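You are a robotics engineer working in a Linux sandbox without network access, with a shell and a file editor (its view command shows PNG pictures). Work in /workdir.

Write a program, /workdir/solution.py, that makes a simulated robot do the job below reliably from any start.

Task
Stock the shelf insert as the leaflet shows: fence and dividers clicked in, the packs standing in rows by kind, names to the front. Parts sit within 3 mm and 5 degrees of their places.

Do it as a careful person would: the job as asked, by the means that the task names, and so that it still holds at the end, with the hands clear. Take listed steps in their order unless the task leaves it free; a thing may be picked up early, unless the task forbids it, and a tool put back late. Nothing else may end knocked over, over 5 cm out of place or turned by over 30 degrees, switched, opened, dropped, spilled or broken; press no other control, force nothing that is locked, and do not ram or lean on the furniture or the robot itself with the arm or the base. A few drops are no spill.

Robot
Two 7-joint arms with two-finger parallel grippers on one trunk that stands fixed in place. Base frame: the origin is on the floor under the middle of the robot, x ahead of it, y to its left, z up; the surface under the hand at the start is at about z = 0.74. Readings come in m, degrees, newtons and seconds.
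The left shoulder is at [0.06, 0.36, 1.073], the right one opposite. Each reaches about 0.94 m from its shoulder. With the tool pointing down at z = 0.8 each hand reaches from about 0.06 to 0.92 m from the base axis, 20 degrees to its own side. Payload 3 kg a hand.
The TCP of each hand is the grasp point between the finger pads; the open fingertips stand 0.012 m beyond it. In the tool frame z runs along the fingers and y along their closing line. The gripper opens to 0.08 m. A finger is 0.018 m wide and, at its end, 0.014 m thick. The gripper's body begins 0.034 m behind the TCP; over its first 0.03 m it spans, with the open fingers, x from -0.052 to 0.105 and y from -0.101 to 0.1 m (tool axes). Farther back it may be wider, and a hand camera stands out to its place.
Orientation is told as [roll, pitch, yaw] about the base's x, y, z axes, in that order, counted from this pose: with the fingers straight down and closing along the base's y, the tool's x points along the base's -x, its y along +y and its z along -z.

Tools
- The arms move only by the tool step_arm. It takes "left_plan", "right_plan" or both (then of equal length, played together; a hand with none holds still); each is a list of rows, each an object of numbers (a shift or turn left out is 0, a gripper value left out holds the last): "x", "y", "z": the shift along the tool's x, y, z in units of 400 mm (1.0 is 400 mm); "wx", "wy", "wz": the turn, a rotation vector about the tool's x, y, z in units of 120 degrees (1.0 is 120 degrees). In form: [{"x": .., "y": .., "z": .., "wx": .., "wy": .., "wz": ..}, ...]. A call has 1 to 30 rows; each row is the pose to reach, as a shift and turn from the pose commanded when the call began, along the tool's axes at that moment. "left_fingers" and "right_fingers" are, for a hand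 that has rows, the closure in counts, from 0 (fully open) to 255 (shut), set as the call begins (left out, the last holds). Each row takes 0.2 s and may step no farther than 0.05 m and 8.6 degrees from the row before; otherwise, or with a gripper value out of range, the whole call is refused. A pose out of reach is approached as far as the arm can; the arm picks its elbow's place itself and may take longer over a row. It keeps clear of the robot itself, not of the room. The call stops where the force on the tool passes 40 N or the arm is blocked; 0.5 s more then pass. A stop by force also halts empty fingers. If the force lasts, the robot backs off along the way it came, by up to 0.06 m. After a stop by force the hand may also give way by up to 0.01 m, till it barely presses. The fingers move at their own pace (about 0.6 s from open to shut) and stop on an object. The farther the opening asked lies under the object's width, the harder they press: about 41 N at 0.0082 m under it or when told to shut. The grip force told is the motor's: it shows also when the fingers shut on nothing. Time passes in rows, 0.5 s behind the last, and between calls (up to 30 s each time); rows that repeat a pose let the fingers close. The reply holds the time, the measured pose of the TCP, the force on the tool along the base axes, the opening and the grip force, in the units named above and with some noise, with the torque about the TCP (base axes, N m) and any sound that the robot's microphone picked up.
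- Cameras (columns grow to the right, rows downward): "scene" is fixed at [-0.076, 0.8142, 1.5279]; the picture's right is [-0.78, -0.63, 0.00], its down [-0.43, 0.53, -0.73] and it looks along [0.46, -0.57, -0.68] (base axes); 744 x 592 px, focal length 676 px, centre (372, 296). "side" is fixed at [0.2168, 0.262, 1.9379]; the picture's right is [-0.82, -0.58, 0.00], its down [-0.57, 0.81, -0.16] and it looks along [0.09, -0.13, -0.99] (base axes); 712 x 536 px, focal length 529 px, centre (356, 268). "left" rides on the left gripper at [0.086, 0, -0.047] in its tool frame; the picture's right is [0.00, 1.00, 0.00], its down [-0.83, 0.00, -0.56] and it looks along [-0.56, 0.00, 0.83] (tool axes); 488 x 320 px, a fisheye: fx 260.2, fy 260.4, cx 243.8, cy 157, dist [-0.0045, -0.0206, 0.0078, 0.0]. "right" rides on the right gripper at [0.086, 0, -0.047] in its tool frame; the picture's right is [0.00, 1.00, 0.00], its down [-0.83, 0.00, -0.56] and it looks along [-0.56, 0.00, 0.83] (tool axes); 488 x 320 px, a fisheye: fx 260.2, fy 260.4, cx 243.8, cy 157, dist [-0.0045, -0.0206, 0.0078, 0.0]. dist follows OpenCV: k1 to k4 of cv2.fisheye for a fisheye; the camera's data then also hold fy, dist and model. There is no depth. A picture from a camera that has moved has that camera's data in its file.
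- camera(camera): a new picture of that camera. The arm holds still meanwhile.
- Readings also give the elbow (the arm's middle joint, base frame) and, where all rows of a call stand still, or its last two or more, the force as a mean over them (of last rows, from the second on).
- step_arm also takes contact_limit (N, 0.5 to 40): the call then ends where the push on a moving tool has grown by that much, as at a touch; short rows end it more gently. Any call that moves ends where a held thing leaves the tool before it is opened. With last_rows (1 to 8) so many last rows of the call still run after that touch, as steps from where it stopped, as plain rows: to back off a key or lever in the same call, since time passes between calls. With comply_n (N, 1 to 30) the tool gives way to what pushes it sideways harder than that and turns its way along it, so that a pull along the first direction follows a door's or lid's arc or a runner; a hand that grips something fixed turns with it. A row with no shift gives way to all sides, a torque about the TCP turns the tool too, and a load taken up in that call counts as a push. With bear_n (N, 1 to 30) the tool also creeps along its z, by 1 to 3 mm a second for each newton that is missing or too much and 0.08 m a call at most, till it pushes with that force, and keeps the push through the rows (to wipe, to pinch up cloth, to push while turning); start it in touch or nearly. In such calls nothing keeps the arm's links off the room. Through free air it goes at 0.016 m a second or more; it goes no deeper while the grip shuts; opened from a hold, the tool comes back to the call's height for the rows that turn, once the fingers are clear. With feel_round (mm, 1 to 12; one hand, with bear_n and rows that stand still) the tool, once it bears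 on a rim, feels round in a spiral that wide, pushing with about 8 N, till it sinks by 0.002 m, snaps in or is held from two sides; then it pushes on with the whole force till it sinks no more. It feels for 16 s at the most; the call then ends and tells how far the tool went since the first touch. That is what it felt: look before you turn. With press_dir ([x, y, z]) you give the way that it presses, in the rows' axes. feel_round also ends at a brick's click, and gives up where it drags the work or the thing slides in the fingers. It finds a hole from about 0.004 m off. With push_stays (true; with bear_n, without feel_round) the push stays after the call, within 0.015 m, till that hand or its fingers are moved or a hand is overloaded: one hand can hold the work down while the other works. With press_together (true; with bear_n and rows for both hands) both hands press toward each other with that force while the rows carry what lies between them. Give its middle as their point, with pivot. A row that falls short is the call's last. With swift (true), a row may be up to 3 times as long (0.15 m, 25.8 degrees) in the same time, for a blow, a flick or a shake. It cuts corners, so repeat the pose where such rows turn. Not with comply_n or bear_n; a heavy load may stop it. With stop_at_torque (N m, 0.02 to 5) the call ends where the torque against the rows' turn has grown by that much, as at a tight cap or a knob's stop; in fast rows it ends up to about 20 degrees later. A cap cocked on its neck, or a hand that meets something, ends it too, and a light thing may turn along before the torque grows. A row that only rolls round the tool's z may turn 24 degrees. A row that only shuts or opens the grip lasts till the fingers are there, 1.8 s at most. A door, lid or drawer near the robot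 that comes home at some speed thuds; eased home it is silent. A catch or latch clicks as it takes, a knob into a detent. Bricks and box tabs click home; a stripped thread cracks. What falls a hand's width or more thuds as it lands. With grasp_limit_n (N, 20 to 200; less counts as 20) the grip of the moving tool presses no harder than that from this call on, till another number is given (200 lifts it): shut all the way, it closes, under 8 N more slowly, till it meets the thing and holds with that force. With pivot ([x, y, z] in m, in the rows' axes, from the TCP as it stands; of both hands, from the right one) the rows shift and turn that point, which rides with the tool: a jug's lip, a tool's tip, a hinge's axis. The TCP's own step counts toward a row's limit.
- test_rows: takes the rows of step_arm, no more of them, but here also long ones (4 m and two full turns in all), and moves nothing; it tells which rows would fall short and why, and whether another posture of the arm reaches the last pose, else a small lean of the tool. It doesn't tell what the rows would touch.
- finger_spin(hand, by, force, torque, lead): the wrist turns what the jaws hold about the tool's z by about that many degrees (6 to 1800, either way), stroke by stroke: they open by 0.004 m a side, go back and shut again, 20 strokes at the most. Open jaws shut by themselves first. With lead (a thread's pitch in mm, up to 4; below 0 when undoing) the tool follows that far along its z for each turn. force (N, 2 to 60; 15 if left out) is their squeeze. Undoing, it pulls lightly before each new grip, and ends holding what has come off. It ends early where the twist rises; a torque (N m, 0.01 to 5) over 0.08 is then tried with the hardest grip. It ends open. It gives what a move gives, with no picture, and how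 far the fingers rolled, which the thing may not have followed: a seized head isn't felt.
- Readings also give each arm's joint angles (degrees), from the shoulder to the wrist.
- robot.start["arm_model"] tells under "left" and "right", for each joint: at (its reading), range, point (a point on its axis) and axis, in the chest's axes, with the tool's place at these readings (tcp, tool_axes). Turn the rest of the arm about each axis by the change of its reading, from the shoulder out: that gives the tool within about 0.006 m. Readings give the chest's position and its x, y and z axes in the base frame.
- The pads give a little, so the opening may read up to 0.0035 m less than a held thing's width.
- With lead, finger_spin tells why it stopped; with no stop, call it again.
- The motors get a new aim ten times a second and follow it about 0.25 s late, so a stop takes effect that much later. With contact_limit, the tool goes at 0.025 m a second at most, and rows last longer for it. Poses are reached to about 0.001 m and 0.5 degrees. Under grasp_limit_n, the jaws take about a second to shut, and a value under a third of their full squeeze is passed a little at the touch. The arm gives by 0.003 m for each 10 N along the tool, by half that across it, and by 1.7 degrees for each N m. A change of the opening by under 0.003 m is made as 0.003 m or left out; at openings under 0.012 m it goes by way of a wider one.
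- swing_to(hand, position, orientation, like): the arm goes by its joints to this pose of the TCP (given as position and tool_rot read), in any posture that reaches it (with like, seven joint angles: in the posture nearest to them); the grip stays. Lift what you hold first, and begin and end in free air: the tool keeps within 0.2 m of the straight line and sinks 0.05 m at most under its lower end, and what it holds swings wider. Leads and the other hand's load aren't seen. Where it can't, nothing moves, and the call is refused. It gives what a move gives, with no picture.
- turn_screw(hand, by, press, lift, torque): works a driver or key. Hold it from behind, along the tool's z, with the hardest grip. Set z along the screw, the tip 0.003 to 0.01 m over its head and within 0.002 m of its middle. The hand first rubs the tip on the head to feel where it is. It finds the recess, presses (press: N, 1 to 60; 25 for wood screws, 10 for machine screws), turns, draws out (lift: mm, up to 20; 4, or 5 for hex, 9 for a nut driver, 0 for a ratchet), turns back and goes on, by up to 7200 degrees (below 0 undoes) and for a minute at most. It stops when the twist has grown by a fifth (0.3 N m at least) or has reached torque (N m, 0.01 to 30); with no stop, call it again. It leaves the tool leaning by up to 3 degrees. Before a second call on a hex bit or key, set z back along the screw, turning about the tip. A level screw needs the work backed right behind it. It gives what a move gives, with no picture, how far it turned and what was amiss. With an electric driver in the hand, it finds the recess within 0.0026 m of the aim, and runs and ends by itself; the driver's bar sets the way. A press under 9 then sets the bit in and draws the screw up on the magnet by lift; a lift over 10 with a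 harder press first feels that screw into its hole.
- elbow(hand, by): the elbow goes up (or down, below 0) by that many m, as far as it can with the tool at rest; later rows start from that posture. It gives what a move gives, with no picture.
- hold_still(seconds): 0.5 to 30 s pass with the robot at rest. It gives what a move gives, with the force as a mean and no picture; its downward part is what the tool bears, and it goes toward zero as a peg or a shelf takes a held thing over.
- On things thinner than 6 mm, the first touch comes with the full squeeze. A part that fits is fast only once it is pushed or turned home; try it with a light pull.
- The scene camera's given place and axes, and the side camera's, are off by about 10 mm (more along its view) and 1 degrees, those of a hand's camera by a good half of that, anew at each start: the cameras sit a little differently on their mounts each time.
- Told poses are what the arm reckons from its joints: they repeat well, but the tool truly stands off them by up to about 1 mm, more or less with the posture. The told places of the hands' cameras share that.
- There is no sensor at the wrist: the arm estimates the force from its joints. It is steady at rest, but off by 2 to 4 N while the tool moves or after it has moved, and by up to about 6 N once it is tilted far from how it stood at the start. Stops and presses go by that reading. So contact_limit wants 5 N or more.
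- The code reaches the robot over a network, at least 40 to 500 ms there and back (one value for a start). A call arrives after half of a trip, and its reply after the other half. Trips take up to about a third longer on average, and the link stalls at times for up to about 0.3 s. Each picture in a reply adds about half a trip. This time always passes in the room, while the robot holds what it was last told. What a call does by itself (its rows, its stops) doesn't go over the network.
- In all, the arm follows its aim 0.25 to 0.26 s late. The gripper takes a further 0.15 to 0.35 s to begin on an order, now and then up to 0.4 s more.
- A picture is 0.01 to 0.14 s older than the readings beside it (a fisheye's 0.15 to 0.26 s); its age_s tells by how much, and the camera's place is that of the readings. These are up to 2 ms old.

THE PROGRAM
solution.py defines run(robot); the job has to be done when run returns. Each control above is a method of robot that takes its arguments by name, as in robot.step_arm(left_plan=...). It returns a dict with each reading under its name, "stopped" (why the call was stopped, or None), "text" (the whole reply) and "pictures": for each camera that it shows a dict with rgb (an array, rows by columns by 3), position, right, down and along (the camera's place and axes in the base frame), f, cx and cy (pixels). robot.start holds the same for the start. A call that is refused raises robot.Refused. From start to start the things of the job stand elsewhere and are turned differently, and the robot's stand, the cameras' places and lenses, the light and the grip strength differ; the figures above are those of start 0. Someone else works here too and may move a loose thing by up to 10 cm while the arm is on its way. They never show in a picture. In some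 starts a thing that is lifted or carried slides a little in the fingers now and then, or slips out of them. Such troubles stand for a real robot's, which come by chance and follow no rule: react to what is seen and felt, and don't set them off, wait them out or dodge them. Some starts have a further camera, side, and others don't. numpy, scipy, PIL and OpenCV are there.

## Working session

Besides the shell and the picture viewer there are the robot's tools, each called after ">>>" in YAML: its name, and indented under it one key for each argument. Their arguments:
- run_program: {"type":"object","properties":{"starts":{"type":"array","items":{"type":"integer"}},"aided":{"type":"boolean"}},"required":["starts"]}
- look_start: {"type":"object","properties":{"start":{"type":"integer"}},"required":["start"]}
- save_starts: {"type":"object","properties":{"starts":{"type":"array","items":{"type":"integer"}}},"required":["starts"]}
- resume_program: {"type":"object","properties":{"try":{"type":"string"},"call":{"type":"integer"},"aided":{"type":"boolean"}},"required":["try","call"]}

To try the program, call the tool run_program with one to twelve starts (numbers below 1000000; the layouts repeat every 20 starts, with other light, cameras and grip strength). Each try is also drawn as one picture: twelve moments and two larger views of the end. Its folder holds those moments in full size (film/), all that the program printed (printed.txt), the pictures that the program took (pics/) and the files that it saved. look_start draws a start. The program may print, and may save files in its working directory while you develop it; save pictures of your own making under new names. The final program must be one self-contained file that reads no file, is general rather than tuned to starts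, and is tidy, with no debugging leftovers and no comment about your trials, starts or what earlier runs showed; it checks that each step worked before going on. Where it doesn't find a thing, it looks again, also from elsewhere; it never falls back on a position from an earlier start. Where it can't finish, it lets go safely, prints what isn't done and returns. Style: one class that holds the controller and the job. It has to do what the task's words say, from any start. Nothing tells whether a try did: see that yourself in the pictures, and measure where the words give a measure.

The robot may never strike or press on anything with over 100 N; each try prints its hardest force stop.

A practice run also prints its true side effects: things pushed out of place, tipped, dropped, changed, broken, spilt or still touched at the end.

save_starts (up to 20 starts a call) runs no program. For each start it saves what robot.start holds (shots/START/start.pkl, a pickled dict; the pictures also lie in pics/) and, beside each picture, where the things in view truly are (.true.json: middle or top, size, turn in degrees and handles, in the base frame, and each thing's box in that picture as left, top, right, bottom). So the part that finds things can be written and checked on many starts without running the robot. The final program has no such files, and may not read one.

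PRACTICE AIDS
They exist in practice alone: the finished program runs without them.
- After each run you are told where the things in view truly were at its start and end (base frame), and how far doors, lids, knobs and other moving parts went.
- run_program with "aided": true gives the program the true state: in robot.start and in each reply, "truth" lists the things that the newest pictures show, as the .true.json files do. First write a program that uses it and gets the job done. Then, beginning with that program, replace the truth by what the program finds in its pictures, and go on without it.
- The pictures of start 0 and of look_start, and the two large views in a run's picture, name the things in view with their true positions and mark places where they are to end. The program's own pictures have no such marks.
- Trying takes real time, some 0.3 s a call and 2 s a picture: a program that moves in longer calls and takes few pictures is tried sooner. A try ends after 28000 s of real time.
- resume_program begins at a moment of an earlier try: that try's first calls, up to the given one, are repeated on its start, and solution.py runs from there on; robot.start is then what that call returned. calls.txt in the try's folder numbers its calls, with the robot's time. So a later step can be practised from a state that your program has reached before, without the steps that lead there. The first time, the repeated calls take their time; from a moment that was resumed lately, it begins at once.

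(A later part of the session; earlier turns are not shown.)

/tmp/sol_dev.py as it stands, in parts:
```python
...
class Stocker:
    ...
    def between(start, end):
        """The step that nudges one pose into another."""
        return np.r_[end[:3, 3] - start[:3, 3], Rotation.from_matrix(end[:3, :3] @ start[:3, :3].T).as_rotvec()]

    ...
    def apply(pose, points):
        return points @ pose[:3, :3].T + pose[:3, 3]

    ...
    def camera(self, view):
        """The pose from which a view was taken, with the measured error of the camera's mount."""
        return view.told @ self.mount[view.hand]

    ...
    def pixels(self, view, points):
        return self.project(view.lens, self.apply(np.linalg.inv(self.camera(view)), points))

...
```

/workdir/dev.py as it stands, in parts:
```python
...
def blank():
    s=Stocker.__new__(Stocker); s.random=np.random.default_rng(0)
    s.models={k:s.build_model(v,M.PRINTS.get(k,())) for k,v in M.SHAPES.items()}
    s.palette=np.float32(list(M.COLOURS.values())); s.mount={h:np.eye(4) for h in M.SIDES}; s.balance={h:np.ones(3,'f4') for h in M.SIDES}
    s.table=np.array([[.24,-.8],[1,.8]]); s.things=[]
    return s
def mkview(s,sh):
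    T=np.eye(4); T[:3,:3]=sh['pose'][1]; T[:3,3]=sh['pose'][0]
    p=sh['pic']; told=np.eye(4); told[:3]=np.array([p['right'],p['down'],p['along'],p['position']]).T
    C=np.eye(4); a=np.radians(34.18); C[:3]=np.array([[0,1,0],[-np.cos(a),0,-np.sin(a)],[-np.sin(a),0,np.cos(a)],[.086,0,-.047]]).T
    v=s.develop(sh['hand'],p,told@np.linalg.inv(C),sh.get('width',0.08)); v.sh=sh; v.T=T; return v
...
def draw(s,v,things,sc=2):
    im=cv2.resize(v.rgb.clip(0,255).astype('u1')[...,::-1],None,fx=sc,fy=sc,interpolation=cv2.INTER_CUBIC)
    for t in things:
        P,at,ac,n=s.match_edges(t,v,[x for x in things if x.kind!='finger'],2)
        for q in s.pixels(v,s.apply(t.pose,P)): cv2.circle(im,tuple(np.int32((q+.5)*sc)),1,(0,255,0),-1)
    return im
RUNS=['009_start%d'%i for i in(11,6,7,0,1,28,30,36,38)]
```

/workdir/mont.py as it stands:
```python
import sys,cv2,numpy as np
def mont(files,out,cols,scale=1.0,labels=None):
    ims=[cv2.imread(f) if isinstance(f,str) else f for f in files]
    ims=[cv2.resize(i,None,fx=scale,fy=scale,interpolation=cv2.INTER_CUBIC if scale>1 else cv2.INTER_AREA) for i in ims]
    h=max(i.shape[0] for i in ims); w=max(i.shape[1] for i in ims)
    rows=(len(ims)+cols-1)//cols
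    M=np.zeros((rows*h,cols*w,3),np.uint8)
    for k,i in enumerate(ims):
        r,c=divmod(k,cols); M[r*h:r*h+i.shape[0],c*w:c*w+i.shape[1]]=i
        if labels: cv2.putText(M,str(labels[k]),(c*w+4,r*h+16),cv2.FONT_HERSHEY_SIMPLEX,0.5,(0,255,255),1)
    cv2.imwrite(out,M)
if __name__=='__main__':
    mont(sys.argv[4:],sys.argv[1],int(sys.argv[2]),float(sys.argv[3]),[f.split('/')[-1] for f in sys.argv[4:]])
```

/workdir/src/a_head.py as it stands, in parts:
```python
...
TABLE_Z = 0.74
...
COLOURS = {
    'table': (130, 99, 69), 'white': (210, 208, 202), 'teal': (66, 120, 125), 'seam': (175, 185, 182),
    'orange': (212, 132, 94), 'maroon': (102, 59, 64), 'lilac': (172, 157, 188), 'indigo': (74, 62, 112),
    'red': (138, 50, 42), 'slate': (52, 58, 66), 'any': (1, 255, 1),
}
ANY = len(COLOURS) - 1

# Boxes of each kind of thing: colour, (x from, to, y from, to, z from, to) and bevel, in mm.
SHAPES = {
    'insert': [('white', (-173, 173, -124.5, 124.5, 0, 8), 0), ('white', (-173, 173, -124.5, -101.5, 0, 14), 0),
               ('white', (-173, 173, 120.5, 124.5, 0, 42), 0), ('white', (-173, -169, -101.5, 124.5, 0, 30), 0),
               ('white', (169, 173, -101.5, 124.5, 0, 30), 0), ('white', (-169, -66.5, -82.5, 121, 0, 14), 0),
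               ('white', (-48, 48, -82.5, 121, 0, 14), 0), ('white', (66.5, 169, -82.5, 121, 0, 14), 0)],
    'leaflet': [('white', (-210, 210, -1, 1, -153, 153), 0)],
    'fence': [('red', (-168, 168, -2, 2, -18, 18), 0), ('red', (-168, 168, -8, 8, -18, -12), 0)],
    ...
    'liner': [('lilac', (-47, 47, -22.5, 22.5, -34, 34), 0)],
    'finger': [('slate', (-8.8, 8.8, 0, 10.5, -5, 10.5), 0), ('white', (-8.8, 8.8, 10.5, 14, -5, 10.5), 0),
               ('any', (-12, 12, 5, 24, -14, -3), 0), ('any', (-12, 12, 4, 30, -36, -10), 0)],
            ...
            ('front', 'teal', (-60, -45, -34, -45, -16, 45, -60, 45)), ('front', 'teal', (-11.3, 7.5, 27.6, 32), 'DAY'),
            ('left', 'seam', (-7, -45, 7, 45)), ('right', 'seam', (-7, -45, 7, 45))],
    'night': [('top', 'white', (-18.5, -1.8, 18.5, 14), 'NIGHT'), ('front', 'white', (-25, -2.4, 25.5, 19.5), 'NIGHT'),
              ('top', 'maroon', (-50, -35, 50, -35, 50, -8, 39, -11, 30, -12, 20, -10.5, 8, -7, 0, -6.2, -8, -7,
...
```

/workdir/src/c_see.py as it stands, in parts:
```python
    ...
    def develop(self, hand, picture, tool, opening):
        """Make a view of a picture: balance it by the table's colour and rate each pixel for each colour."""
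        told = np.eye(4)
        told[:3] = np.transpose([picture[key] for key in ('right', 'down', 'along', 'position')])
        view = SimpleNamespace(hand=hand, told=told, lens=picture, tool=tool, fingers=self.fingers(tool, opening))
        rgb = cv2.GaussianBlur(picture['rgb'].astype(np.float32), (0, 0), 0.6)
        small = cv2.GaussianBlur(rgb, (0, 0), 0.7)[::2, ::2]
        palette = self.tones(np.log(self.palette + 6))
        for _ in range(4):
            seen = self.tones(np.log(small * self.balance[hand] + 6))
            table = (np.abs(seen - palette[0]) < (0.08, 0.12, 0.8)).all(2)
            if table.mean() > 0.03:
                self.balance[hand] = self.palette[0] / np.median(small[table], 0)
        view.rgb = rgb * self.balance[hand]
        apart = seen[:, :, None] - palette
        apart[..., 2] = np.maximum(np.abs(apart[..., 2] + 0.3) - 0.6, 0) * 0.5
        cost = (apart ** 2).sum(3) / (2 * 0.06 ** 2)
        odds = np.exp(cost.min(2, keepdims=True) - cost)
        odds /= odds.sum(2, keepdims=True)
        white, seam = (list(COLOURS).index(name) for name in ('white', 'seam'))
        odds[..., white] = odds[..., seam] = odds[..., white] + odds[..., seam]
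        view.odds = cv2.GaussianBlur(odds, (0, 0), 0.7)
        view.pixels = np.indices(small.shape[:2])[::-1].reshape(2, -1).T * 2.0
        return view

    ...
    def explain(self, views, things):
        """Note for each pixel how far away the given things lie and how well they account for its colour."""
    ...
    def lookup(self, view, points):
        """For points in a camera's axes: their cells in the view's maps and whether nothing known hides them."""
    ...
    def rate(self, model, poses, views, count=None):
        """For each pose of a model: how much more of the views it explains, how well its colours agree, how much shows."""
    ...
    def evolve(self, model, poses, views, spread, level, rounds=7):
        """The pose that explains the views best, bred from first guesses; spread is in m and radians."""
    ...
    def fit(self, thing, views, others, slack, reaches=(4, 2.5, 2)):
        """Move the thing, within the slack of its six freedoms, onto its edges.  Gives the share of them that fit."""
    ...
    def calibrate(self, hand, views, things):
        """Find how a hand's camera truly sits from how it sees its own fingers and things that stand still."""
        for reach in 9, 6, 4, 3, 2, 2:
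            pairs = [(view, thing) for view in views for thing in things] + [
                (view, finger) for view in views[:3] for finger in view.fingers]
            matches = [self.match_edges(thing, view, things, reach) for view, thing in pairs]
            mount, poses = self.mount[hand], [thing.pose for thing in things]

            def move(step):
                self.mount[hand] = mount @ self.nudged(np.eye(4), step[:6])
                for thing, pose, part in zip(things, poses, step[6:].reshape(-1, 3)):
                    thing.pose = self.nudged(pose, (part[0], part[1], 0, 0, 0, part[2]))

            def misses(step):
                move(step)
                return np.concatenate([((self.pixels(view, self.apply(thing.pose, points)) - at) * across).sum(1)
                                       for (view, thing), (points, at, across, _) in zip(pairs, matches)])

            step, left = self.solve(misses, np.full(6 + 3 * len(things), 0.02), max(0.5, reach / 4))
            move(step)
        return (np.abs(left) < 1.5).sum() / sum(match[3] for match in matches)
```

View /workdir/v/m.png

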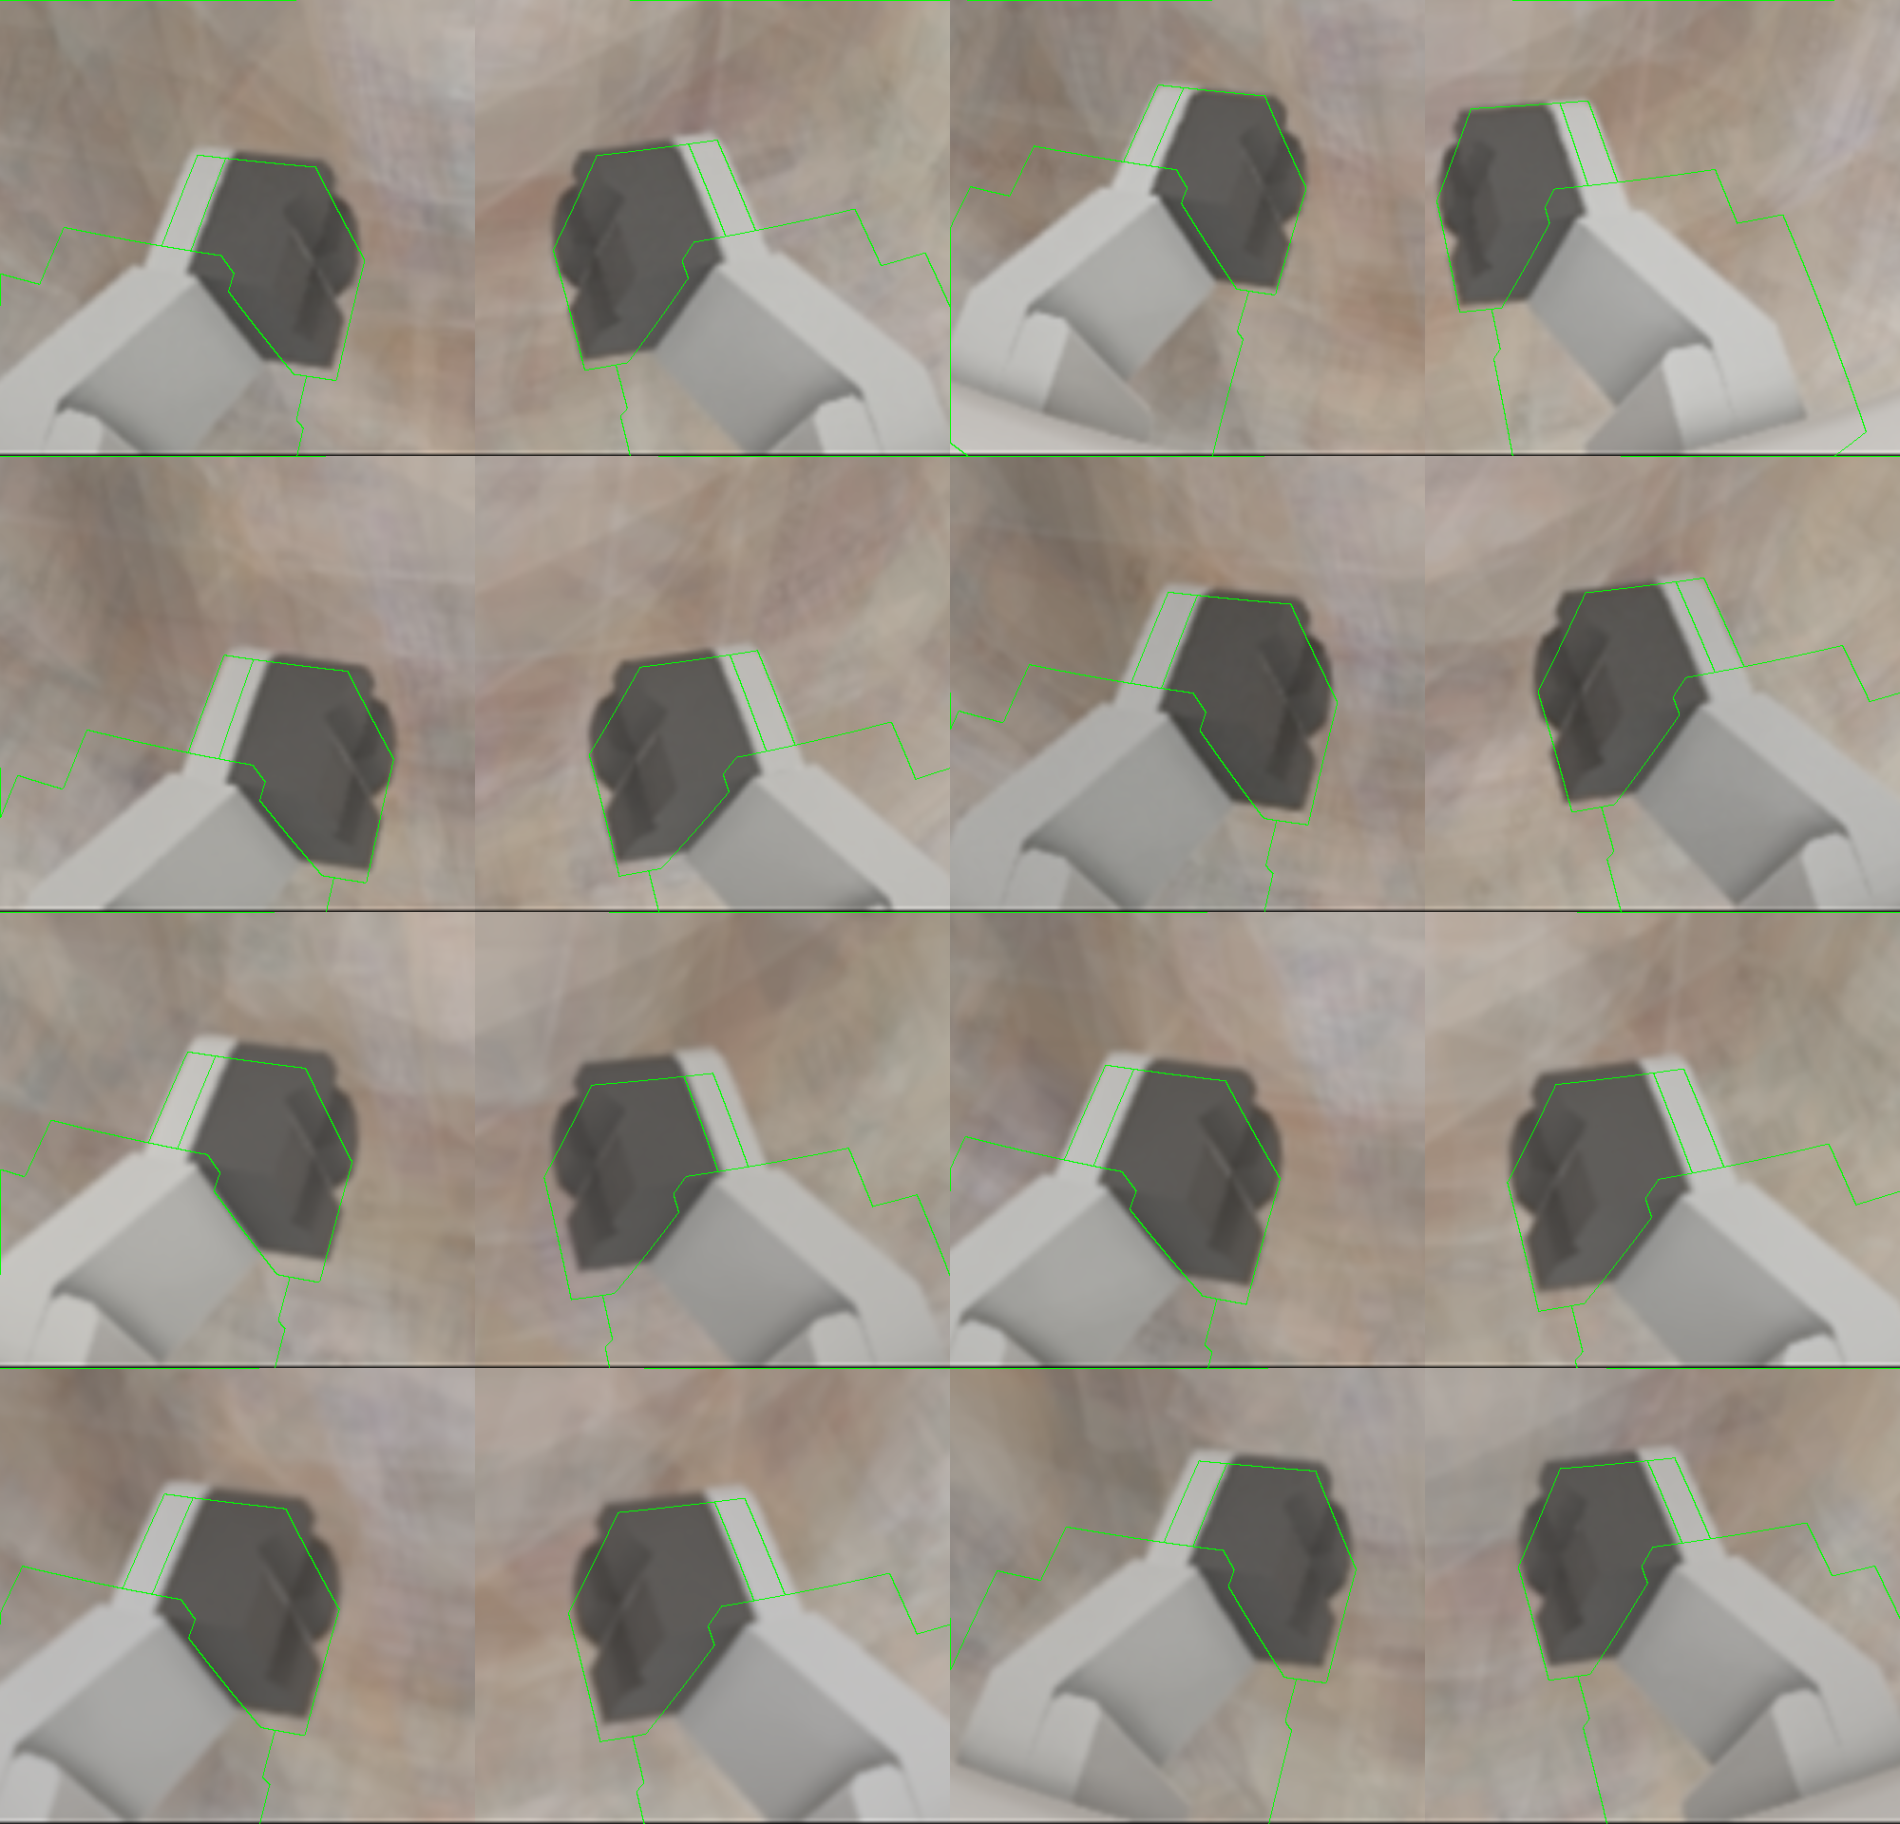

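```bash
cd /workdir && python - <<'E'
s=open('src/a_head.py').read()
a=s.index("    'finger': ["); b=s.index("}",a)
s=s[:a]+"""    'finger': [('any', (-11, 11, -1, 16, -8, 13), 0), ('any', (-12, 12, 4, 28, -40, -6), 0)],
"""+s[b:]
s=s.replace("'teal': (66, 120, 125), 'seam': (175, 185, 182),","'teal': (86, 128, 132), 'slate': (64, 70, 80),").replace("'slate': (52, 58, 66), ","")
s=s.replace(""",
            ('left', 'seam', (-7, -45, 7, 45)), ('right', 'seam', (-7, -45, 7, 45))],""","],")
s=s.replace("'leaflet': [('white', (-210, 210, -1, 1, -153, 153), 0)],","'leaflet': [('white', (-210, 210, -1, 1, -153, 153), 0)],")
open('src/a_head.py','w').write(s)
s=open('src/c_see.py').read()
a=s.index("        white, seam ="); b=s.index("        view.odds = cv2")
s=s[:a]+s[b:]
s=s.replace("""for view in views for thing in things] + [
                (view, finger) for view in views[:3] for finger in view.fingers]""","for view in views for thing in things]")
s=s.replace("from how it sees its own fingers and things that stand still","from how it sees things that stand still")
s+='''    def resting(self, kind):
        """The pose of a thing that stands as it should on the table's plane."""
        pose = self.pose(turn=(-30 if kind == 'leaflet' else 0, 0, 0))
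        pose[2, 3] = TABLE_Z - self.apply(pose, self.models[kind].corners)[:, 2].min()
        return pose

    def best_views(self, views, point, count):
        """The views that show the surroundings of a point largest."""
        around = point + np.array(list(product((-0.03, 0.03), (-0.03, 0.03), (0.02,))))
        sizes = []
        for view in views:
            _, shown, distance = self.lookup(view, self.apply(np.linalg.inv(self.camera(view)), around))
            sizes.append((shown / distance).sum())
        return [views[index] for index in np.argsort(sizes)[::-1][:count] if sizes[index] > 0]

    def measure(self, thing, views, spread, level):
        """Bring a thing, from a guess that is off by up to spread, to where the explained views show it.

        Tells whether it is really there.  A level thing stays at its height and only turns about the vertical.
        """
        thing.pose = self.evolve(thing.model, thing.pose[None], views, spread, level)
        share = self.fit(thing, views, self.things, LEVEL if level else FREE)
        gain, agreement, shown = (value[0] for value in self.rate(thing.model, thing.pose[None], views))
        thing.marks = round(gain / (shown + 1e-9), 2), round(agreement, 2), round(share, 2), round(shown, 2)
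        return shown > 0.03 and agreement > 0.6 and share > 0.5 and gain > 0.1 * shown

    def search(self, kind, views, wanted, level):
        """Add up to so many things of a kind to the known ones.  Gives how many were found."""
        model, rest = self.models[kind], self.resting(kind)
        heights = [rest[2, 3]] if level else TABLE_Z + np.arange(0.01, 0.14, 0.014)
        grid = np.stack(np.meshgrid(*(np.arange(*ends, 0.01) for ends in self.table.T), heights, indexing='ij'), -1)
        width = np.sqrt(np.prod(np.ptp(self.apply(rest, model.corners), axis=0)[:2]))
        untried, found, evidence = np.ones(grid.shape[:3]), 0, None
        for _ in range(wanted + 4):
            if evidence is None:
                self.explain(views, self.things)
                votes, count = np.zeros((2, *untried.shape))
                for view in views:
                    cells, shown, _ = self.lookup(view, self.apply(np.linalg.inv(self.camera(view)), grid))
                    gain = view.odds[..., list(model.colours)].sum(2) - view.known
                    votes += shown * cv2.blur(np.maximum(gain, 0), (3, 3))[cells]
                    count += shown
                evidence = ndimage.gaussian_filter(votes / (count + 1), (width * 30, width * 30, 0.7))
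            cell = np.unravel_index((evidence * untried).argmax(), untried.shape)
            if found == wanted or evidence[cell] < 0.04:
                break
            untried[np.linalg.norm(grid - grid[cell], axis=-1) < 0.7 * width] = 0
            near = self.best_views(views, grid[cell], 6)
            guesses = np.tile(rest, (1000 if level else 4000, 1, 1))
            turns = Rotation.from_euler('z', self.random.uniform(0, 360, (len(guesses), 1)), degrees=True)
            if not level:
                sides = Rotation.create_group('O')[self.random.integers(24, size=len(guesses))]
                leans = self.random.normal(size=(len(guesses), 3)) * self.random.choice((0, 0.4), (len(guesses), 1))
                turns = turns * Rotation.from_rotvec(leans) * sides
            guesses[:, :3, :3] = turns.as_matrix() @ rest[:3, :3]
            spread = model.radius / 6
            guesses[:, :3, 3] = grid[cell] + self.random.normal(size=(len(guesses), 3)) * spread * (1, 1, not level)
            pose = self.evolve(model, guesses, near, (spread, 0.15), level, 4)
            flips = [pose @ self.pose(turn=turn) for turn in ((0, 0, 0), (0, 0, 180), (180, 0, 0), (0, 180, 0))]
            flips = np.array(flips[:1 if kind == 'leaflet' else 2 if level else 4])
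            thing = SimpleNamespace(kind=kind, model=model, pose=flips[self.rate(model, flips, views)[0].argmax()])
            real = self.measure(thing, near, (spread / 2, 0.06), level)
            self.log(kind, level, real, thing.pose[:3, 3].round(3), thing.marks, evidence[cell].round(2))
            if real:
                self.things.append(thing)
                found, evidence = found + 1, None
        return found

    def find_table(self, views):
        """The rectangle that the table's top covers."""
        spots = []
        for view in views:
            eye, rays = self.camera(view)[:3, 3], self.rays(view, view.pixels[view.odds[..., 0].ravel() > 0.9])
            rays = rays[rays[:, 2] < -0.5]
            spots.append(eye[:2] + rays[:, :2] * (TABLE_Z - eye[2]) / rays[:, 2:])
        self.table = np.percentile(np.vstack(spots), (0.3, 99.7), axis=0)

'''
open('src/c_see.py','w').write(s)
s=open('src/a_head.py').read()
s=s.replace("ANY = len(COLOURS) - 1\n","ANY = len(COLOURS) - 1\n\n# How far a fit may move a thing: along x, y, z in m and about them in radians.\nLEVEL = (0.02, 0.02, 0, 0, 0, 0.3)\nFREE = (0.02, 0.02, 0.02, 0.3, 0.3, 0.3)\n")
open('src/a_head.py','w').write(s)
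E
cat > t5.py <<'E'
from dev import *
from mont import mont
ims=[]
for run in RUNS[:int(sys.argv[1])]:
    s=blank(); D=pickle.load(open(f'runs/{run}/shots.pkl','rb')); t0=time.time(); L=[]; s.log=lambda *a:L.append(a)
    S=[x for x in D['shots'] if x['tag'] in('survey','ins')]; V=[mkview(s,x) for x in S]; SV=[v for v in V if v.sh['tag']=='survey']
    s.find_table(SV[:8]); print(run,s.table.round(2).ravel())
    s.search('insert',SV[:8],1,True); s.find_table(SV)
    for h in M.SIDES: print(round(s.calibrate(h,[v for v in V if v.hand==h],s.things),2),end=' ')
    print(s.table.round(2).ravel())
    for k,n in(('leaflet',1),('fence',1),('liner',4),('night',3),('day',5),('divider',2)):
        f=s.search(k,SV,n,True)
        if f<n: s.search(k,SV,n-f,False)
    T=[thing(s,t) for x in S for t in x['truth']]
    for t in s.things:
        c=[u for u in T if u.kind==t.kind]
        if not c: print('  ',t.kind,t.pose[:3,3].round(3),t.marks); continue
        u=min(c,key=lambda u:np.linalg.norm(u.pose[:3,3]-t.pose[:3,3])); e=s.between(u.pose,t.pose); a=np.degrees(np.linalg.norm(e[3:]))
        if t.kind in('fence','divider'): a=min(a,np.degrees(np.linalg.norm(s.between(u.pose@s.pose(turn=(0,0,180)),t.pose)[3:])))
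        print('  ',t.kind,(e[:3]@u.pose[:3,:3]*1000).round(1),a.round(1),*t.marks,'BAD' if a>3 or np.linalg.norm(e[:3])>.004 else '')
    for a in L:
        if not a[2]: print('   rejected',*a[:4],*a[4],a[5])
    print(time.time()-t0); ims+=[draw(s,SV[k],s.things) for k in(5,14)]
mont(ims[:6],'v/m.png',2)
E
python t5.py 4
```

```text
009_start11 [ 0.29 -0.54  1.02  0.7 ]Traceback (most recent call last):
  File "/workdir/t5.py", line 9, in <module>
    for h in M.SIDES: print(round(s.calibrate(h,[v for v in V if v.hand==h],s.things),2),end=' ')
                                  ~~~~~~~~~~~^^^^^^^^^^^^^^^^^^^^^^^^^^^^^^^^^^^^^^^^
  File "/tmp/sol_dev.py", line 436, in calibrate
    step, left = self.solve(misses, np.full(6 + 3 * len(things), 0.02), max(0.5, reach / 4))
                 ~~~~~~~~~~^^^^^^^^^^^^^^^^^^^^^^^^^^^^^^^^^^^^^^^^^^^^^^^^^^^^^^^^^^^^^^^^^
  File "/tmp/sol_dev.py", line 394, in solve
    base = misses(value)
  File "/tmp/sol_dev.py", line 433, in misses
    return np.concatenate([((self.pixels(view, self.apply(thing.pose, points)) - at) * across).sum(1)
           ~~~~~~~~~~~~~~^^^^^^^^^^^^^^^^^^^^^^^^^^^^^^^^^^^^^^^^^^^^^^^^^^^^^^^^^^^^^^^^^^^^^^^^^^^^
                           for (view, thing), (points, at, across, _) in zip(pairs, matches)])
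                           ^^^^^^^^^^^^^^^^^^^^^^^^^^^^^^^^^^^^^^^^^^^^^^^^^^^^^^^^^^^^^^^^^^^
ValueError: need at least one array to concatenate
```

```bash
cd /workdir && sed -i "s/agreement > 0.6 and share > 0.5 and gain/agreement > 0.6 and (share > 0.5 or not self.calibrated) and gain/" src/c_see.py && sed -i "s/    s.search('insert',SV\[:8\],1,True); /    s.calibrated=False; s.search('insert',SV[:8],1,True); s.calibrated=True; print(L); /" t5.py && python t5.py 4
```

```text
009_start11 [ 0.29 -0.54  1.02  0.7 ]
[('insert', True, np.True_, array([ 0.482, -0.004,  0.74 ]), (np.float64(0.75), np.float64(0.8), np.float64(0.44), np.float64(1.16)), np.float64(0.69))]
0.88 0.9 [ 0.3  -0.69  1.02  0.69]
   insert [1.7 0.1 0. ] 0.1 0.75 0.8 0.44 1.16 
   leaflet [0.842 0.03  0.873] (np.float64(0.67), np.float64(0.89), np.float64(0.7), np.float64(0.63))
   fence [0.3 0.  0. ] 0.2 0.81 0.83 0.93 0.97 
   liner [ 0.2 -0.2  0. ] 0.3 0.64 0.67 0.98 1.0 
   liner [1.2 1.4 0. ] 0.0 0.72 0.74 0.97 1.0 
   liner [-0.2  0.8  0. ] 0.5 0.6 0.64 0.98 0.98 
   liner [-0.  -2.1  0. ] 0.2 0.68 0.71 0.97 0.87 
   night [-1.2 -0.6  0. ] 0.0 0.66 0.75 0.55 0.96 
   night [ 1.6 -0.2  0. ] 0.0 0.53 0.67 0.56 1.03 
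   night [ 0.5 -0.   0. ] 0.2 0.51 0.65 0.62 1.03 
   day [-1.   0.3  0. ] 1.2 0.59 0.64 0.7 1.14 
   day [-0.2  1.6  0. ] 0.2 0.72 0.76 0.79 0.96 
   day [ 0.  -0.1  0. ] 1.2 0.75 0.79 0.81 0.97 
   day [-1.1  0.8  0. ] 0.9 0.64 0.69 0.73 1.08 
   day [-2.  -1.3  0. ] 0.4 0.76 0.8 0.74 0.83 
   divider [-1.2  0.2  0. ] 0.0 0.75 0.82 0.96 0.96 
   divider [ 0.5 -1.1  0. ] 0.4 0.73 0.81 0.87 0.94 
16.37370228767395
009_start6 [ 0.3  -0.53  1.01  0.78]
[('insert', True, np.True_, array([0.925, 0.119, 0.74 ]), (np.float64(0.5), np.float64(0.63), np.float64(0.06), np.float64(0.63)), np.float64(0.69))]
0.09 0.06 [ 0.29 -0.59  1.02  0.77]
   insert [-32.9 449.1   0. ] 55.7 0.5 0.63 0.06 0.63 BAD
   fence [-6.6 -5.2  0. ] 0.2 0.61 0.7 0.52 0.94 BAD
   rejected leaflet True False [0.492 0.046 0.873] 0.39 0.63 0.03 1.08 0.57
   rejected leaflet True False [0.551 0.031 0.873] 0.37 0.64 0.05 1.1 0.39
   rejected leaflet True False [0.483 0.091 0.873] 0.38 0.64 0.06 1.11 0.35
   rejected leaflet True False [0.511 0.076 0.873] 0.35 0.62 0.06 1.09 0.28
   rejected leaflet True False [0.481 0.091 0.873] 0.39 0.64 0.05 1.05 0.24
   rejected leaflet False False [0.498 0.107 0.736] 0.62 0.77 0.08 0.82 0.78
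   rejected leaflet False False [0.513 0.113 0.728] 0.68 0.79 0.3 0.45 0.46
   rejected leaflet False False [0.48  0.052 0.768] 0.46 0.68 0.07 1.4 0.45
   rejected leaflet False False [0.488 0.089 0.742] 0.56 0.73 0.11 1.19 0.41
   rejected leaflet False False [0.56  0.08  0.787] 0.49 0.7 0.23 1.33 0.38
   rejected liner True False [ 0.588 -0.268  0.774] 0.44 0.54 0.25 0.98 0.78
   rejected liner True False [0.613 0.375 0.774] 0.43 0.54 0.48 0.98 0.76
   rejected liner True False [0.466 0.623 0.774] 0.38 0.52 0.5 0.88 0.76
   rejected liner True False [ 0.6   -0.427  0.774] 0.34 0.49 0.34 0.99 0.75
   rejected liner True False [ 0.581 -0.272  0.774] 0.41 0.53 0.28 0.99 0.55
   rejected liner True False [ 0.602 -0.435  0.774] 0.4 0.54 0.34 0.93 0.54
   rejected liner True False [0.613 0.375 0.774] 0.48 0.58 0.54 0.96 0.53
   rejected liner True False [ 0.6   -0.427  0.774] 0.34 0.49 0.34 0.99 0.47
   rejected liner False False [ 0.584 -0.265  0.785] 0.5 0.65 0.28 0.93 0.78
   rejected liner False False [0.463 0.636 0.765] 0.5 0.63 0.34 0.78 0.77
   rejected liner False False [0.614 0.376 0.769] 0.45 0.55 0.56 0.96 0.75
   rejected liner False False [ 0.597 -0.43   0.78 ] 0.45 0.63 0.23 0.96 0.75
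   rejected liner False False [0.463 0.637 0.764] 0.51 0.64 0.32 0.77 0.71
   rejected liner False False [ 0.585 -0.266  0.782] 0.54 0.68 0.26 0.92 0.7
   rejected liner False False [ 0.6   -0.434  0.777] 0.42 0.62 0.24 0.92 0.69
   rejected liner False False [ 0.597 -0.43   0.781] 0.45 0.64 0.23 0.96 0.66
   rejected night True False [0.541 0.171 0.78 ] 0.26 0.26 0 1.12 0.9
   rejected night True False [0.505 0.094 0.78 ] 0.26 0.26 0 1.12 0.89
   rejected night True False [0.541 0.082 0.78 ] 0.26 0.26 0 1.13 0.89
   rejected night True False [0.429 0.054 0.78 ] 0.24 0.25 0.01 1.0 0.89
   rejected night True False [0.503 0.093 0.78 ] 0.26 0.26 0 1.1 0.89
   rejected night True False [0.486 0.152 0.78 ] 0.24 0.24 0 1.08 0.89
   rejected night True False [0.535 0.003 0.78 ] 0.25 0.26 0.01 1.13 0.89
   rejected night False False [0.491 0.127 0.825] 0.26 0.26 0 1.58 0.9
   rejected night False False [0.466 0.104 0.837] 0.26 0.26 0 1.57 0.9
   rejected night False False [0.449 0.073 0.816] 0.26 0.27 0 1.53 0.89
   rejected night False False [0.479 0.093 0.818] 0.26 0.26 0 1.55 0.89
   rejected night False False [0.461 0.039 0.825] 0.26 0.26 0.01 1.54 0.89
   rejected night False False [0.502 0.045 0.83 ] 0.27 0.27 0 1.54 0.89
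   rejected night False False [0.5   0.169 0.825] 0.27 0.27 0.01 1.66 0.89
   rejected day True False [0.54  0.153 0.78 ] 0.58 0.58 0 1.01 0.9
   rejected day True False [0.538 0.131 0.78 ] 0.57 0.57 0 1.01 0.89
   rejected day True False [0.521 0.055 0.78 ] 0.58 0.58 0 1.0 0.89
   rejected day True False [0.532 0.079 0.78 ] 0.6 0.6 0 0.99 0.89
   rejected day True False [0.532 0.08  0.78 ] 0.6 0.6 0 0.99 0.89
   rejected day True False [0.532 0.078 0.78 ] 0.56 0.56 0 1.01 0.89
   rejected day True False [0.533 0.12  0.78 ] 0.57 0.57 0 1.02 0.89
   rejected day True False [0.538 0.116 0.78 ] 0.57 0.57 0 1.01 0.89
   rejected day True False [0.536 0.109 0.78 ] 0.57 0.57 0 1.01 0.89
   rejected day False False [0.505 0.107 0.836] 0.93 0.93 0.03 1.24 0.9
   rejected day False False [0.5   0.11  0.846] 0.94 0.94 0.01 1.27 0.9
   rejected day False False [0.482 0.123 0.841] 0.96 0.96 0 1.24 0.9
   rejected day False False [0.503 0.087 0.846] 0.93 0.93 0.02 1.28 0.9
   rejected day False False [0.507 0.089 0.825] 0.96 0.96 0 1.19 0.9
   rejected day False False [0.486 0.089 0.849] 0.96 0.96 0 1.25 0.9
   rejected day False False [0.499 0.148 0.845] 0.95 0.95 0 1.33 0.9
   rejected day False False [0.473 0.023 0.828] 0.96 0.96 0.04 1.16 0.89
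   rejected day False False [0.481 0.034 0.836] 0.95 0.95 0 1.21 0.89
   rejected divider True False [ 0.489 -0.116  0.766] 0.53 0.68 0.31 0.92 0.5
   rejected divider True False [0.497 0.299 0.766] 0.54 0.69 0.37 1.01 0.5
   rejected divider True False [ 0.489 -0.116  0.766] 0.58 0.74 0.34 0.89 0.48
   rejected divider True False [0.498 0.299 0.766] 0.53 0.68 0.45 0.89 0.48
   rejected divider True False [ 0.489 -0.116  0.766] 0.58 0.74 0.34 0.89 0.47
   rejected divider True False [0.498 0.299 0.766] 0.53 0.68 0.45 0.89 0.45
   rejected divider False False [ 0.489 -0.119  0.77 ] 0.53 0.7 0.41 0.95 0.48
   rejected divider False False [0.496 0.3   0.762] 0.58 0.72 0.42 1.0 0.48
   rejected divider False False [ 0.489 -0.115  0.77 ] 0.57 0.72 0.47 0.9 0.48
   rejected divider False False [0.498 0.299 0.763] 0.55 0.69 0.44 0.88 0.46
   rejected divider False False [ 0.489 -0.118  0.768] 0.55 0.71 0.41 0.95 0.46
   rejected divider False False [0.498 0.299 0.763] 0.55 0.69 0.44 0.88 0.44
42.32910656929016
009_start7 [ 0.25 -0.53  0.99  0.75]
[('insert', True, np.True_, array([0.885, 0.086, 0.74 ]), (np.float64(0.54), np.float64(0.64), np.float64(0.05), np.float64(0.66)), np.float64(0.7))]
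0.09 0.08 [ 0.25 -0.64  0.98  0.75]
   insert [-54.9 423.9   0. ] 48.7 0.54 0.64 0.05 0.66 BAD
   fence [-2.6  3.5  0. ] 0.2 0.57 0.7 0.64 0.88 BAD
   liner [-2.   2.7  0. ] 179.6 0.59 0.63 0.58 0.96 BAD
   liner [ 2.6 -1.1  0. ] 0.7 0.57 0.62 0.58 0.72 
   divider [-1.7  1.1  0. ] 0.6 0.66 0.75 0.59 1.09 
   rejected leaflet True False [0.446 0.075 0.873] 0.44 0.71 0.06 0.91 0.56
   rejected leaflet True False [0.442 0.074 0.873] 0.45 0.71 0.04 0.9 0.38
   rejected leaflet True False [0.477 0.08  0.873] 0.31 0.61 0.04 1.07 0.36
   rejected leaflet True False [0.491 0.023 0.873] 0.27 0.6 0.05 1.13 0.25
   rejected leaflet True False [0.778 0.087 0.873] 0.34 0.87 0.44 0.75 0.23
   rejected leaflet False False [0.454 0.048 0.726] 0.64 0.75 0.32 0.37 0.78
   rejected leaflet False False [ 0.43  -0.005  0.76 ] 0.44 0.68 0.07 1.42 0.46
   rejected leaflet False False [0.526 0.051 0.816] 0.44 0.7 0.15 1.33 0.45
   rejected leaflet False False [0.354 0.022 0.754] 0.56 0.77 0.24 1.08 0.36
   rejected leaflet False False [0.422 0.012 0.774] 0.54 0.75 0.22 1.25 0.35
   rejected fence True False [0.643 0.059 0.758] 0.58 0.7 0.35 0.96 0.34
   rejected liner True False [ 0.631 -0.19   0.774] 0.49 0.56 0.5 1.01 0.76
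   rejected liner True False [ 0.506 -0.454  0.774] 0.45 0.54 0.45 0.88 0.69
   rejected liner True False [ 0.634 -0.19   0.774] 0.49 0.57 0.51 1.01 0.51
   rejected liner True False [ 0.498 -0.456  0.774] 0.38 0.49 0.48 0.89 0.49
   rejected liner True False [ 0.508 -0.454  0.774] 0.43 0.53 0.53 0.88 0.46
   rejected liner True False [ 0.63  -0.19   0.774] 0.46 0.54 0.43 0.96 0.4
   rejected liner False False [ 0.632 -0.19   0.774] 0.5 0.57 0.51 1.01 0.76
   rejected liner False False [ 0.512 -0.454  0.761] 0.32 0.56 0.14 0.93 0.71
   rejected liner False False [ 0.632 -0.19   0.773] 0.5 0.57 0.5 1.01 0.67
   rejected liner False False [ 0.506 -0.459  0.766] 0.43 0.53 0.45 0.91 0.65
   rejected liner False False [ 0.635 -0.19   0.773] 0.5 0.57 0.52 1.0 0.6
   rejected liner False False [ 0.63  -0.191  0.782] 0.45 0.55 0.3 0.9 0.58
   rejected night True False [0.486 0.096 0.78 ] 0.26 0.26 0 1.15 0.9
   rejected night True False [ 0.485 -0.051  0.78 ] 0.25 0.25 0 1.15 0.9
   rejected night True False [ 0.399 -0.019  0.78 ] 0.26 0.26 0 1.03 0.9
   rejected night True False [0.436 0.    0.78 ] 0.27 0.27 0 1.12 0.9
   rejected night True False [0.402 0.034 0.78 ] 0.27 0.27 0 1.09 0.89
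   rejected night True False [ 0.421 -0.002  0.78 ] 0.28 0.28 0 1.08 0.89
   rejected night True False [ 0.397 -0.02   0.78 ] 0.27 0.27 0 1.07 0.89
   rejected night False False [0.464 0.085 0.821] 0.26 0.26 0 1.6 0.9
   rejected night False False [0.426 0.04  0.827] 0.28 0.28 0 1.49 0.9
   rejected night False False [ 0.447 -0.014  0.818] 0.27 0.27 0.01 1.57 0.9
   rejected night False False [0.44  0.017 0.844] 0.27 0.27 0.01 1.59 0.9
   rejected night False False [0.459 0.007 0.828] 0.26 0.26 0 1.64 0.9
   rejected night False False [ 0.476 -0.041  0.81 ] 0.26 0.26 0 1.56 0.9
   rejected night False False [0.471 0.11  0.819] 0.27 0.27 0 1.61 0.9
   rejected day True False [0.49  0.073 0.78 ] 0.58 0.58 0 1.04 0.9
   rejected day True False [0.491 0.049 0.78 ] 0.57 0.57 0 1.05 0.9
   rejected day True False [ 0.493 -0.064  0.78 ] 0.56 0.56 0.02 1.04 0.9
   rejected day True False [0.491 0.091 0.78 ] 0.54 0.55 0 1.08 0.9
   rejected day True False [0.491 0.07  0.78 ] 0.58 0.58 0 1.04 0.9
   rejected day True False [0.424 0.083 0.78 ] 0.56 0.56 0 0.99 0.9
   rejected day True False [ 0.47  -0.073  0.78 ] 0.51 0.51 0 1.06 0.9
   rejected day True False [ 0.473 -0.033  0.78 ] 0.56 0.56 0 0.98 0.9
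   rejected day True False [ 0.492 -0.061  0.78 ] 0.56 0.56 0.02 1.04 0.9
   rejected day False False [0.472 0.093 0.829] 0.95 0.95 0.02 1.25 0.9
   rejected day False False [0.462 0.065 0.833] 0.95 0.95 0 1.27 0.9
   rejected day False False [0.466 0.067 0.841] 0.96 0.96 0.06 1.22 0.9
   rejected day False False [0.465 0.079 0.851] 0.96 0.97 0.07 1.29 0.9
   rejected day False False [ 0.467 -0.037  0.829] 0.96 0.96 0.03 1.23 0.9
   rejected day False False [0.457 0.021 0.825] 0.96 0.96 0 1.2 0.9
   rejected day False False [ 0.461 -0.034  0.833] 0.96 0.96 0.02 1.24 0.9
   rejected day False False [0.462 0.012 0.849] 0.95 0.95 0.02 1.26 0.9
   rejected day False False [0.452 0.02  0.845] 0.95 0.95 0 1.26 0.9
   rejected divider True False [ 0.406 -0.153  0.766] 0.53 0.67 0.43 0.9 0.48
   rejected divider True False [ 0.405 -0.152  0.766] 0.5 0.65 0.45 0.79 0.43
   rejected divider True False [ 0.405 -0.152  0.766] 0.45 0.6 0.39 0.91 0.38
   rejected divider True False [ 0.405 -0.152  0.766] 0.45 0.6 0.4 0.91 0.24
   rejected divider True False [ 0.405 -0.152  0.766] 0.5 0.65 0.45 0.79 0.16
   rejected divider False False [ 0.407 -0.155  0.767] 0.52 0.66 0.39 0.86 0.47
   rejected divider False False [ 0.407 -0.154  0.755] 0.59 0.7 0.49 0.71 0.42
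   rejected divider False False [ 0.408 -0.154  0.772] 0.37 0.52 0.27 0.95 0.38
   rejected divider False False [ 0.407 -0.155  0.756] 0.61 0.72 0.45 0.83 0.31
   rejected divider False False [ 0.406 -0.153  0.762] 0.48 0.61 0.38 0.9 0.28
39.528735876083374
009_start0 [ 0.25 -0.54  0.98  0.75]
[('insert', True, np.True_, array([0.434, 0.048, 0.74 ]), (np.float64(0.78), np.float64(0.82), np.float64(0.65), np.float64(1.2)), np.float64(0.68))]
0.91 0.86 [ 0.24 -0.65  0.98  0.74]
   insert [ 0.6 -1.8  0. ] 0.0 0.78 0.82 0.65 1.2 
   leaflet [-0.4  1.1  0.6] 0.3 0.75 0.89 0.79 0.93 
   fence [ 0.4 -0.3  0. ] 0.4 0.76 0.79 0.93 0.89 
   liner [1.2 0.  0. ] 0.1 0.67 0.69 0.91 1.11 
   liner [0.2 1.4 0. ] 0.2 0.68 0.71 0.96 0.97 
   liner [ 0.  -0.7  0. ] 179.7 0.61 0.65 0.95 0.73 BAD
   night [-0.9 -0.7  0. ] 0.1 0.58 0.72 0.52 1.04 
   night [0.6 0.6 0. ] 0.3 0.58 0.67 0.54 1.11 
   night [ 0.2 -0.3 -1. ] 0.9 0.53 0.64 0.51 0.98 
   day [ 0.7 -0.2  0. ] 1.2 0.76 0.79 0.84 1.11 
   day [-0.5  0.2  0. ] 0.3 0.75 0.8 0.8 1.0 
   day [-0.9 -0.7  0. ] 1.0 0.64 0.69 0.75 1.06 
   day [-1.4 -1.1  0. ] 0.4 0.69 0.73 0.69 1.03 
   day [-0.2 -1.1  0. ] 0.9 0.58 0.65 0.63 0.97 
   divider [-0.9 -0.5  0. ] 0.4 0.67 0.75 0.94 0.88 
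   divider [ 0.5 -2.6 -0.9] 0.4 0.82 0.85 0.97 1.4 
   rejected liner True False [ 0.341 -0.32   0.774] 0.52 0.54 0.81 1.05 0.67
   rejected liner True False [ 0.341 -0.32   0.774] 0.52 0.54 0.81 1.05 0.53
   rejected liner True False [ 0.341 -0.32   0.774] 0.52 0.54 0.81 1.05 0.3
   rejected liner True False [ 0.316 -0.065  0.774] -0.52 0.16 0.07 0.85 0.25
   rejected liner True False [ 0.341 -0.32   0.774] 0.52 0.54 0.81 1.05 0.25
   rejected liner False False [ 0.34  -0.32   0.773] 0.52 0.54 0.84 1.05 0.71
   rejected liner False False [ 0.337 -0.317  0.776] 0.46 0.55 0.28 0.99 0.53
   rejected liner False False [ 0.336 -0.318  0.776] 0.46 0.54 0.28 0.99 0.52
   rejected liner False False [ 0.344 -0.315  0.791] 0.37 0.49 0.19 1.02 0.48
   rejected liner False False [ 0.339 -0.323  0.783] 0.38 0.5 0.18 1.01 0.42
   rejected night True False [0.39  0.433 0.78 ] 0.53 0.64 0.48 0.96 0.68
   rejected night True False [0.543 0.46  0.78 ] -0.0 0.16 0.04 0.96 0.62
   rejected night True False [0.392 0.419 0.78 ] 0.18 0.35 0.12 1.07 0.6
   rejected night True False [ 0.483 -0.275  0.78 ] 0.1 0.2 0.03 1.07 0.59
   rejected night True False [ 0.481 -0.316  0.78 ] -0.04 0.15 0.03 1.05 0.57
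   rejected divider True False [0.445 0.254 0.766] 0.72 0.81 0.33 0.93 0.62
   rejected divider True False [0.445 0.254 0.766] 0.64 0.77 0.33 1.06 0.6
   rejected divider True False [0.445 0.259 0.766] 0.66 0.79 0.19 1.04 0.58
   rejected divider True False [0.445 0.254 0.766] 0.72 0.81 0.33 0.93 0.47
   rejected divider True False [0.445 0.259 0.766] 0.66 0.79 0.19 1.04 0.41
26.13708233833313
```

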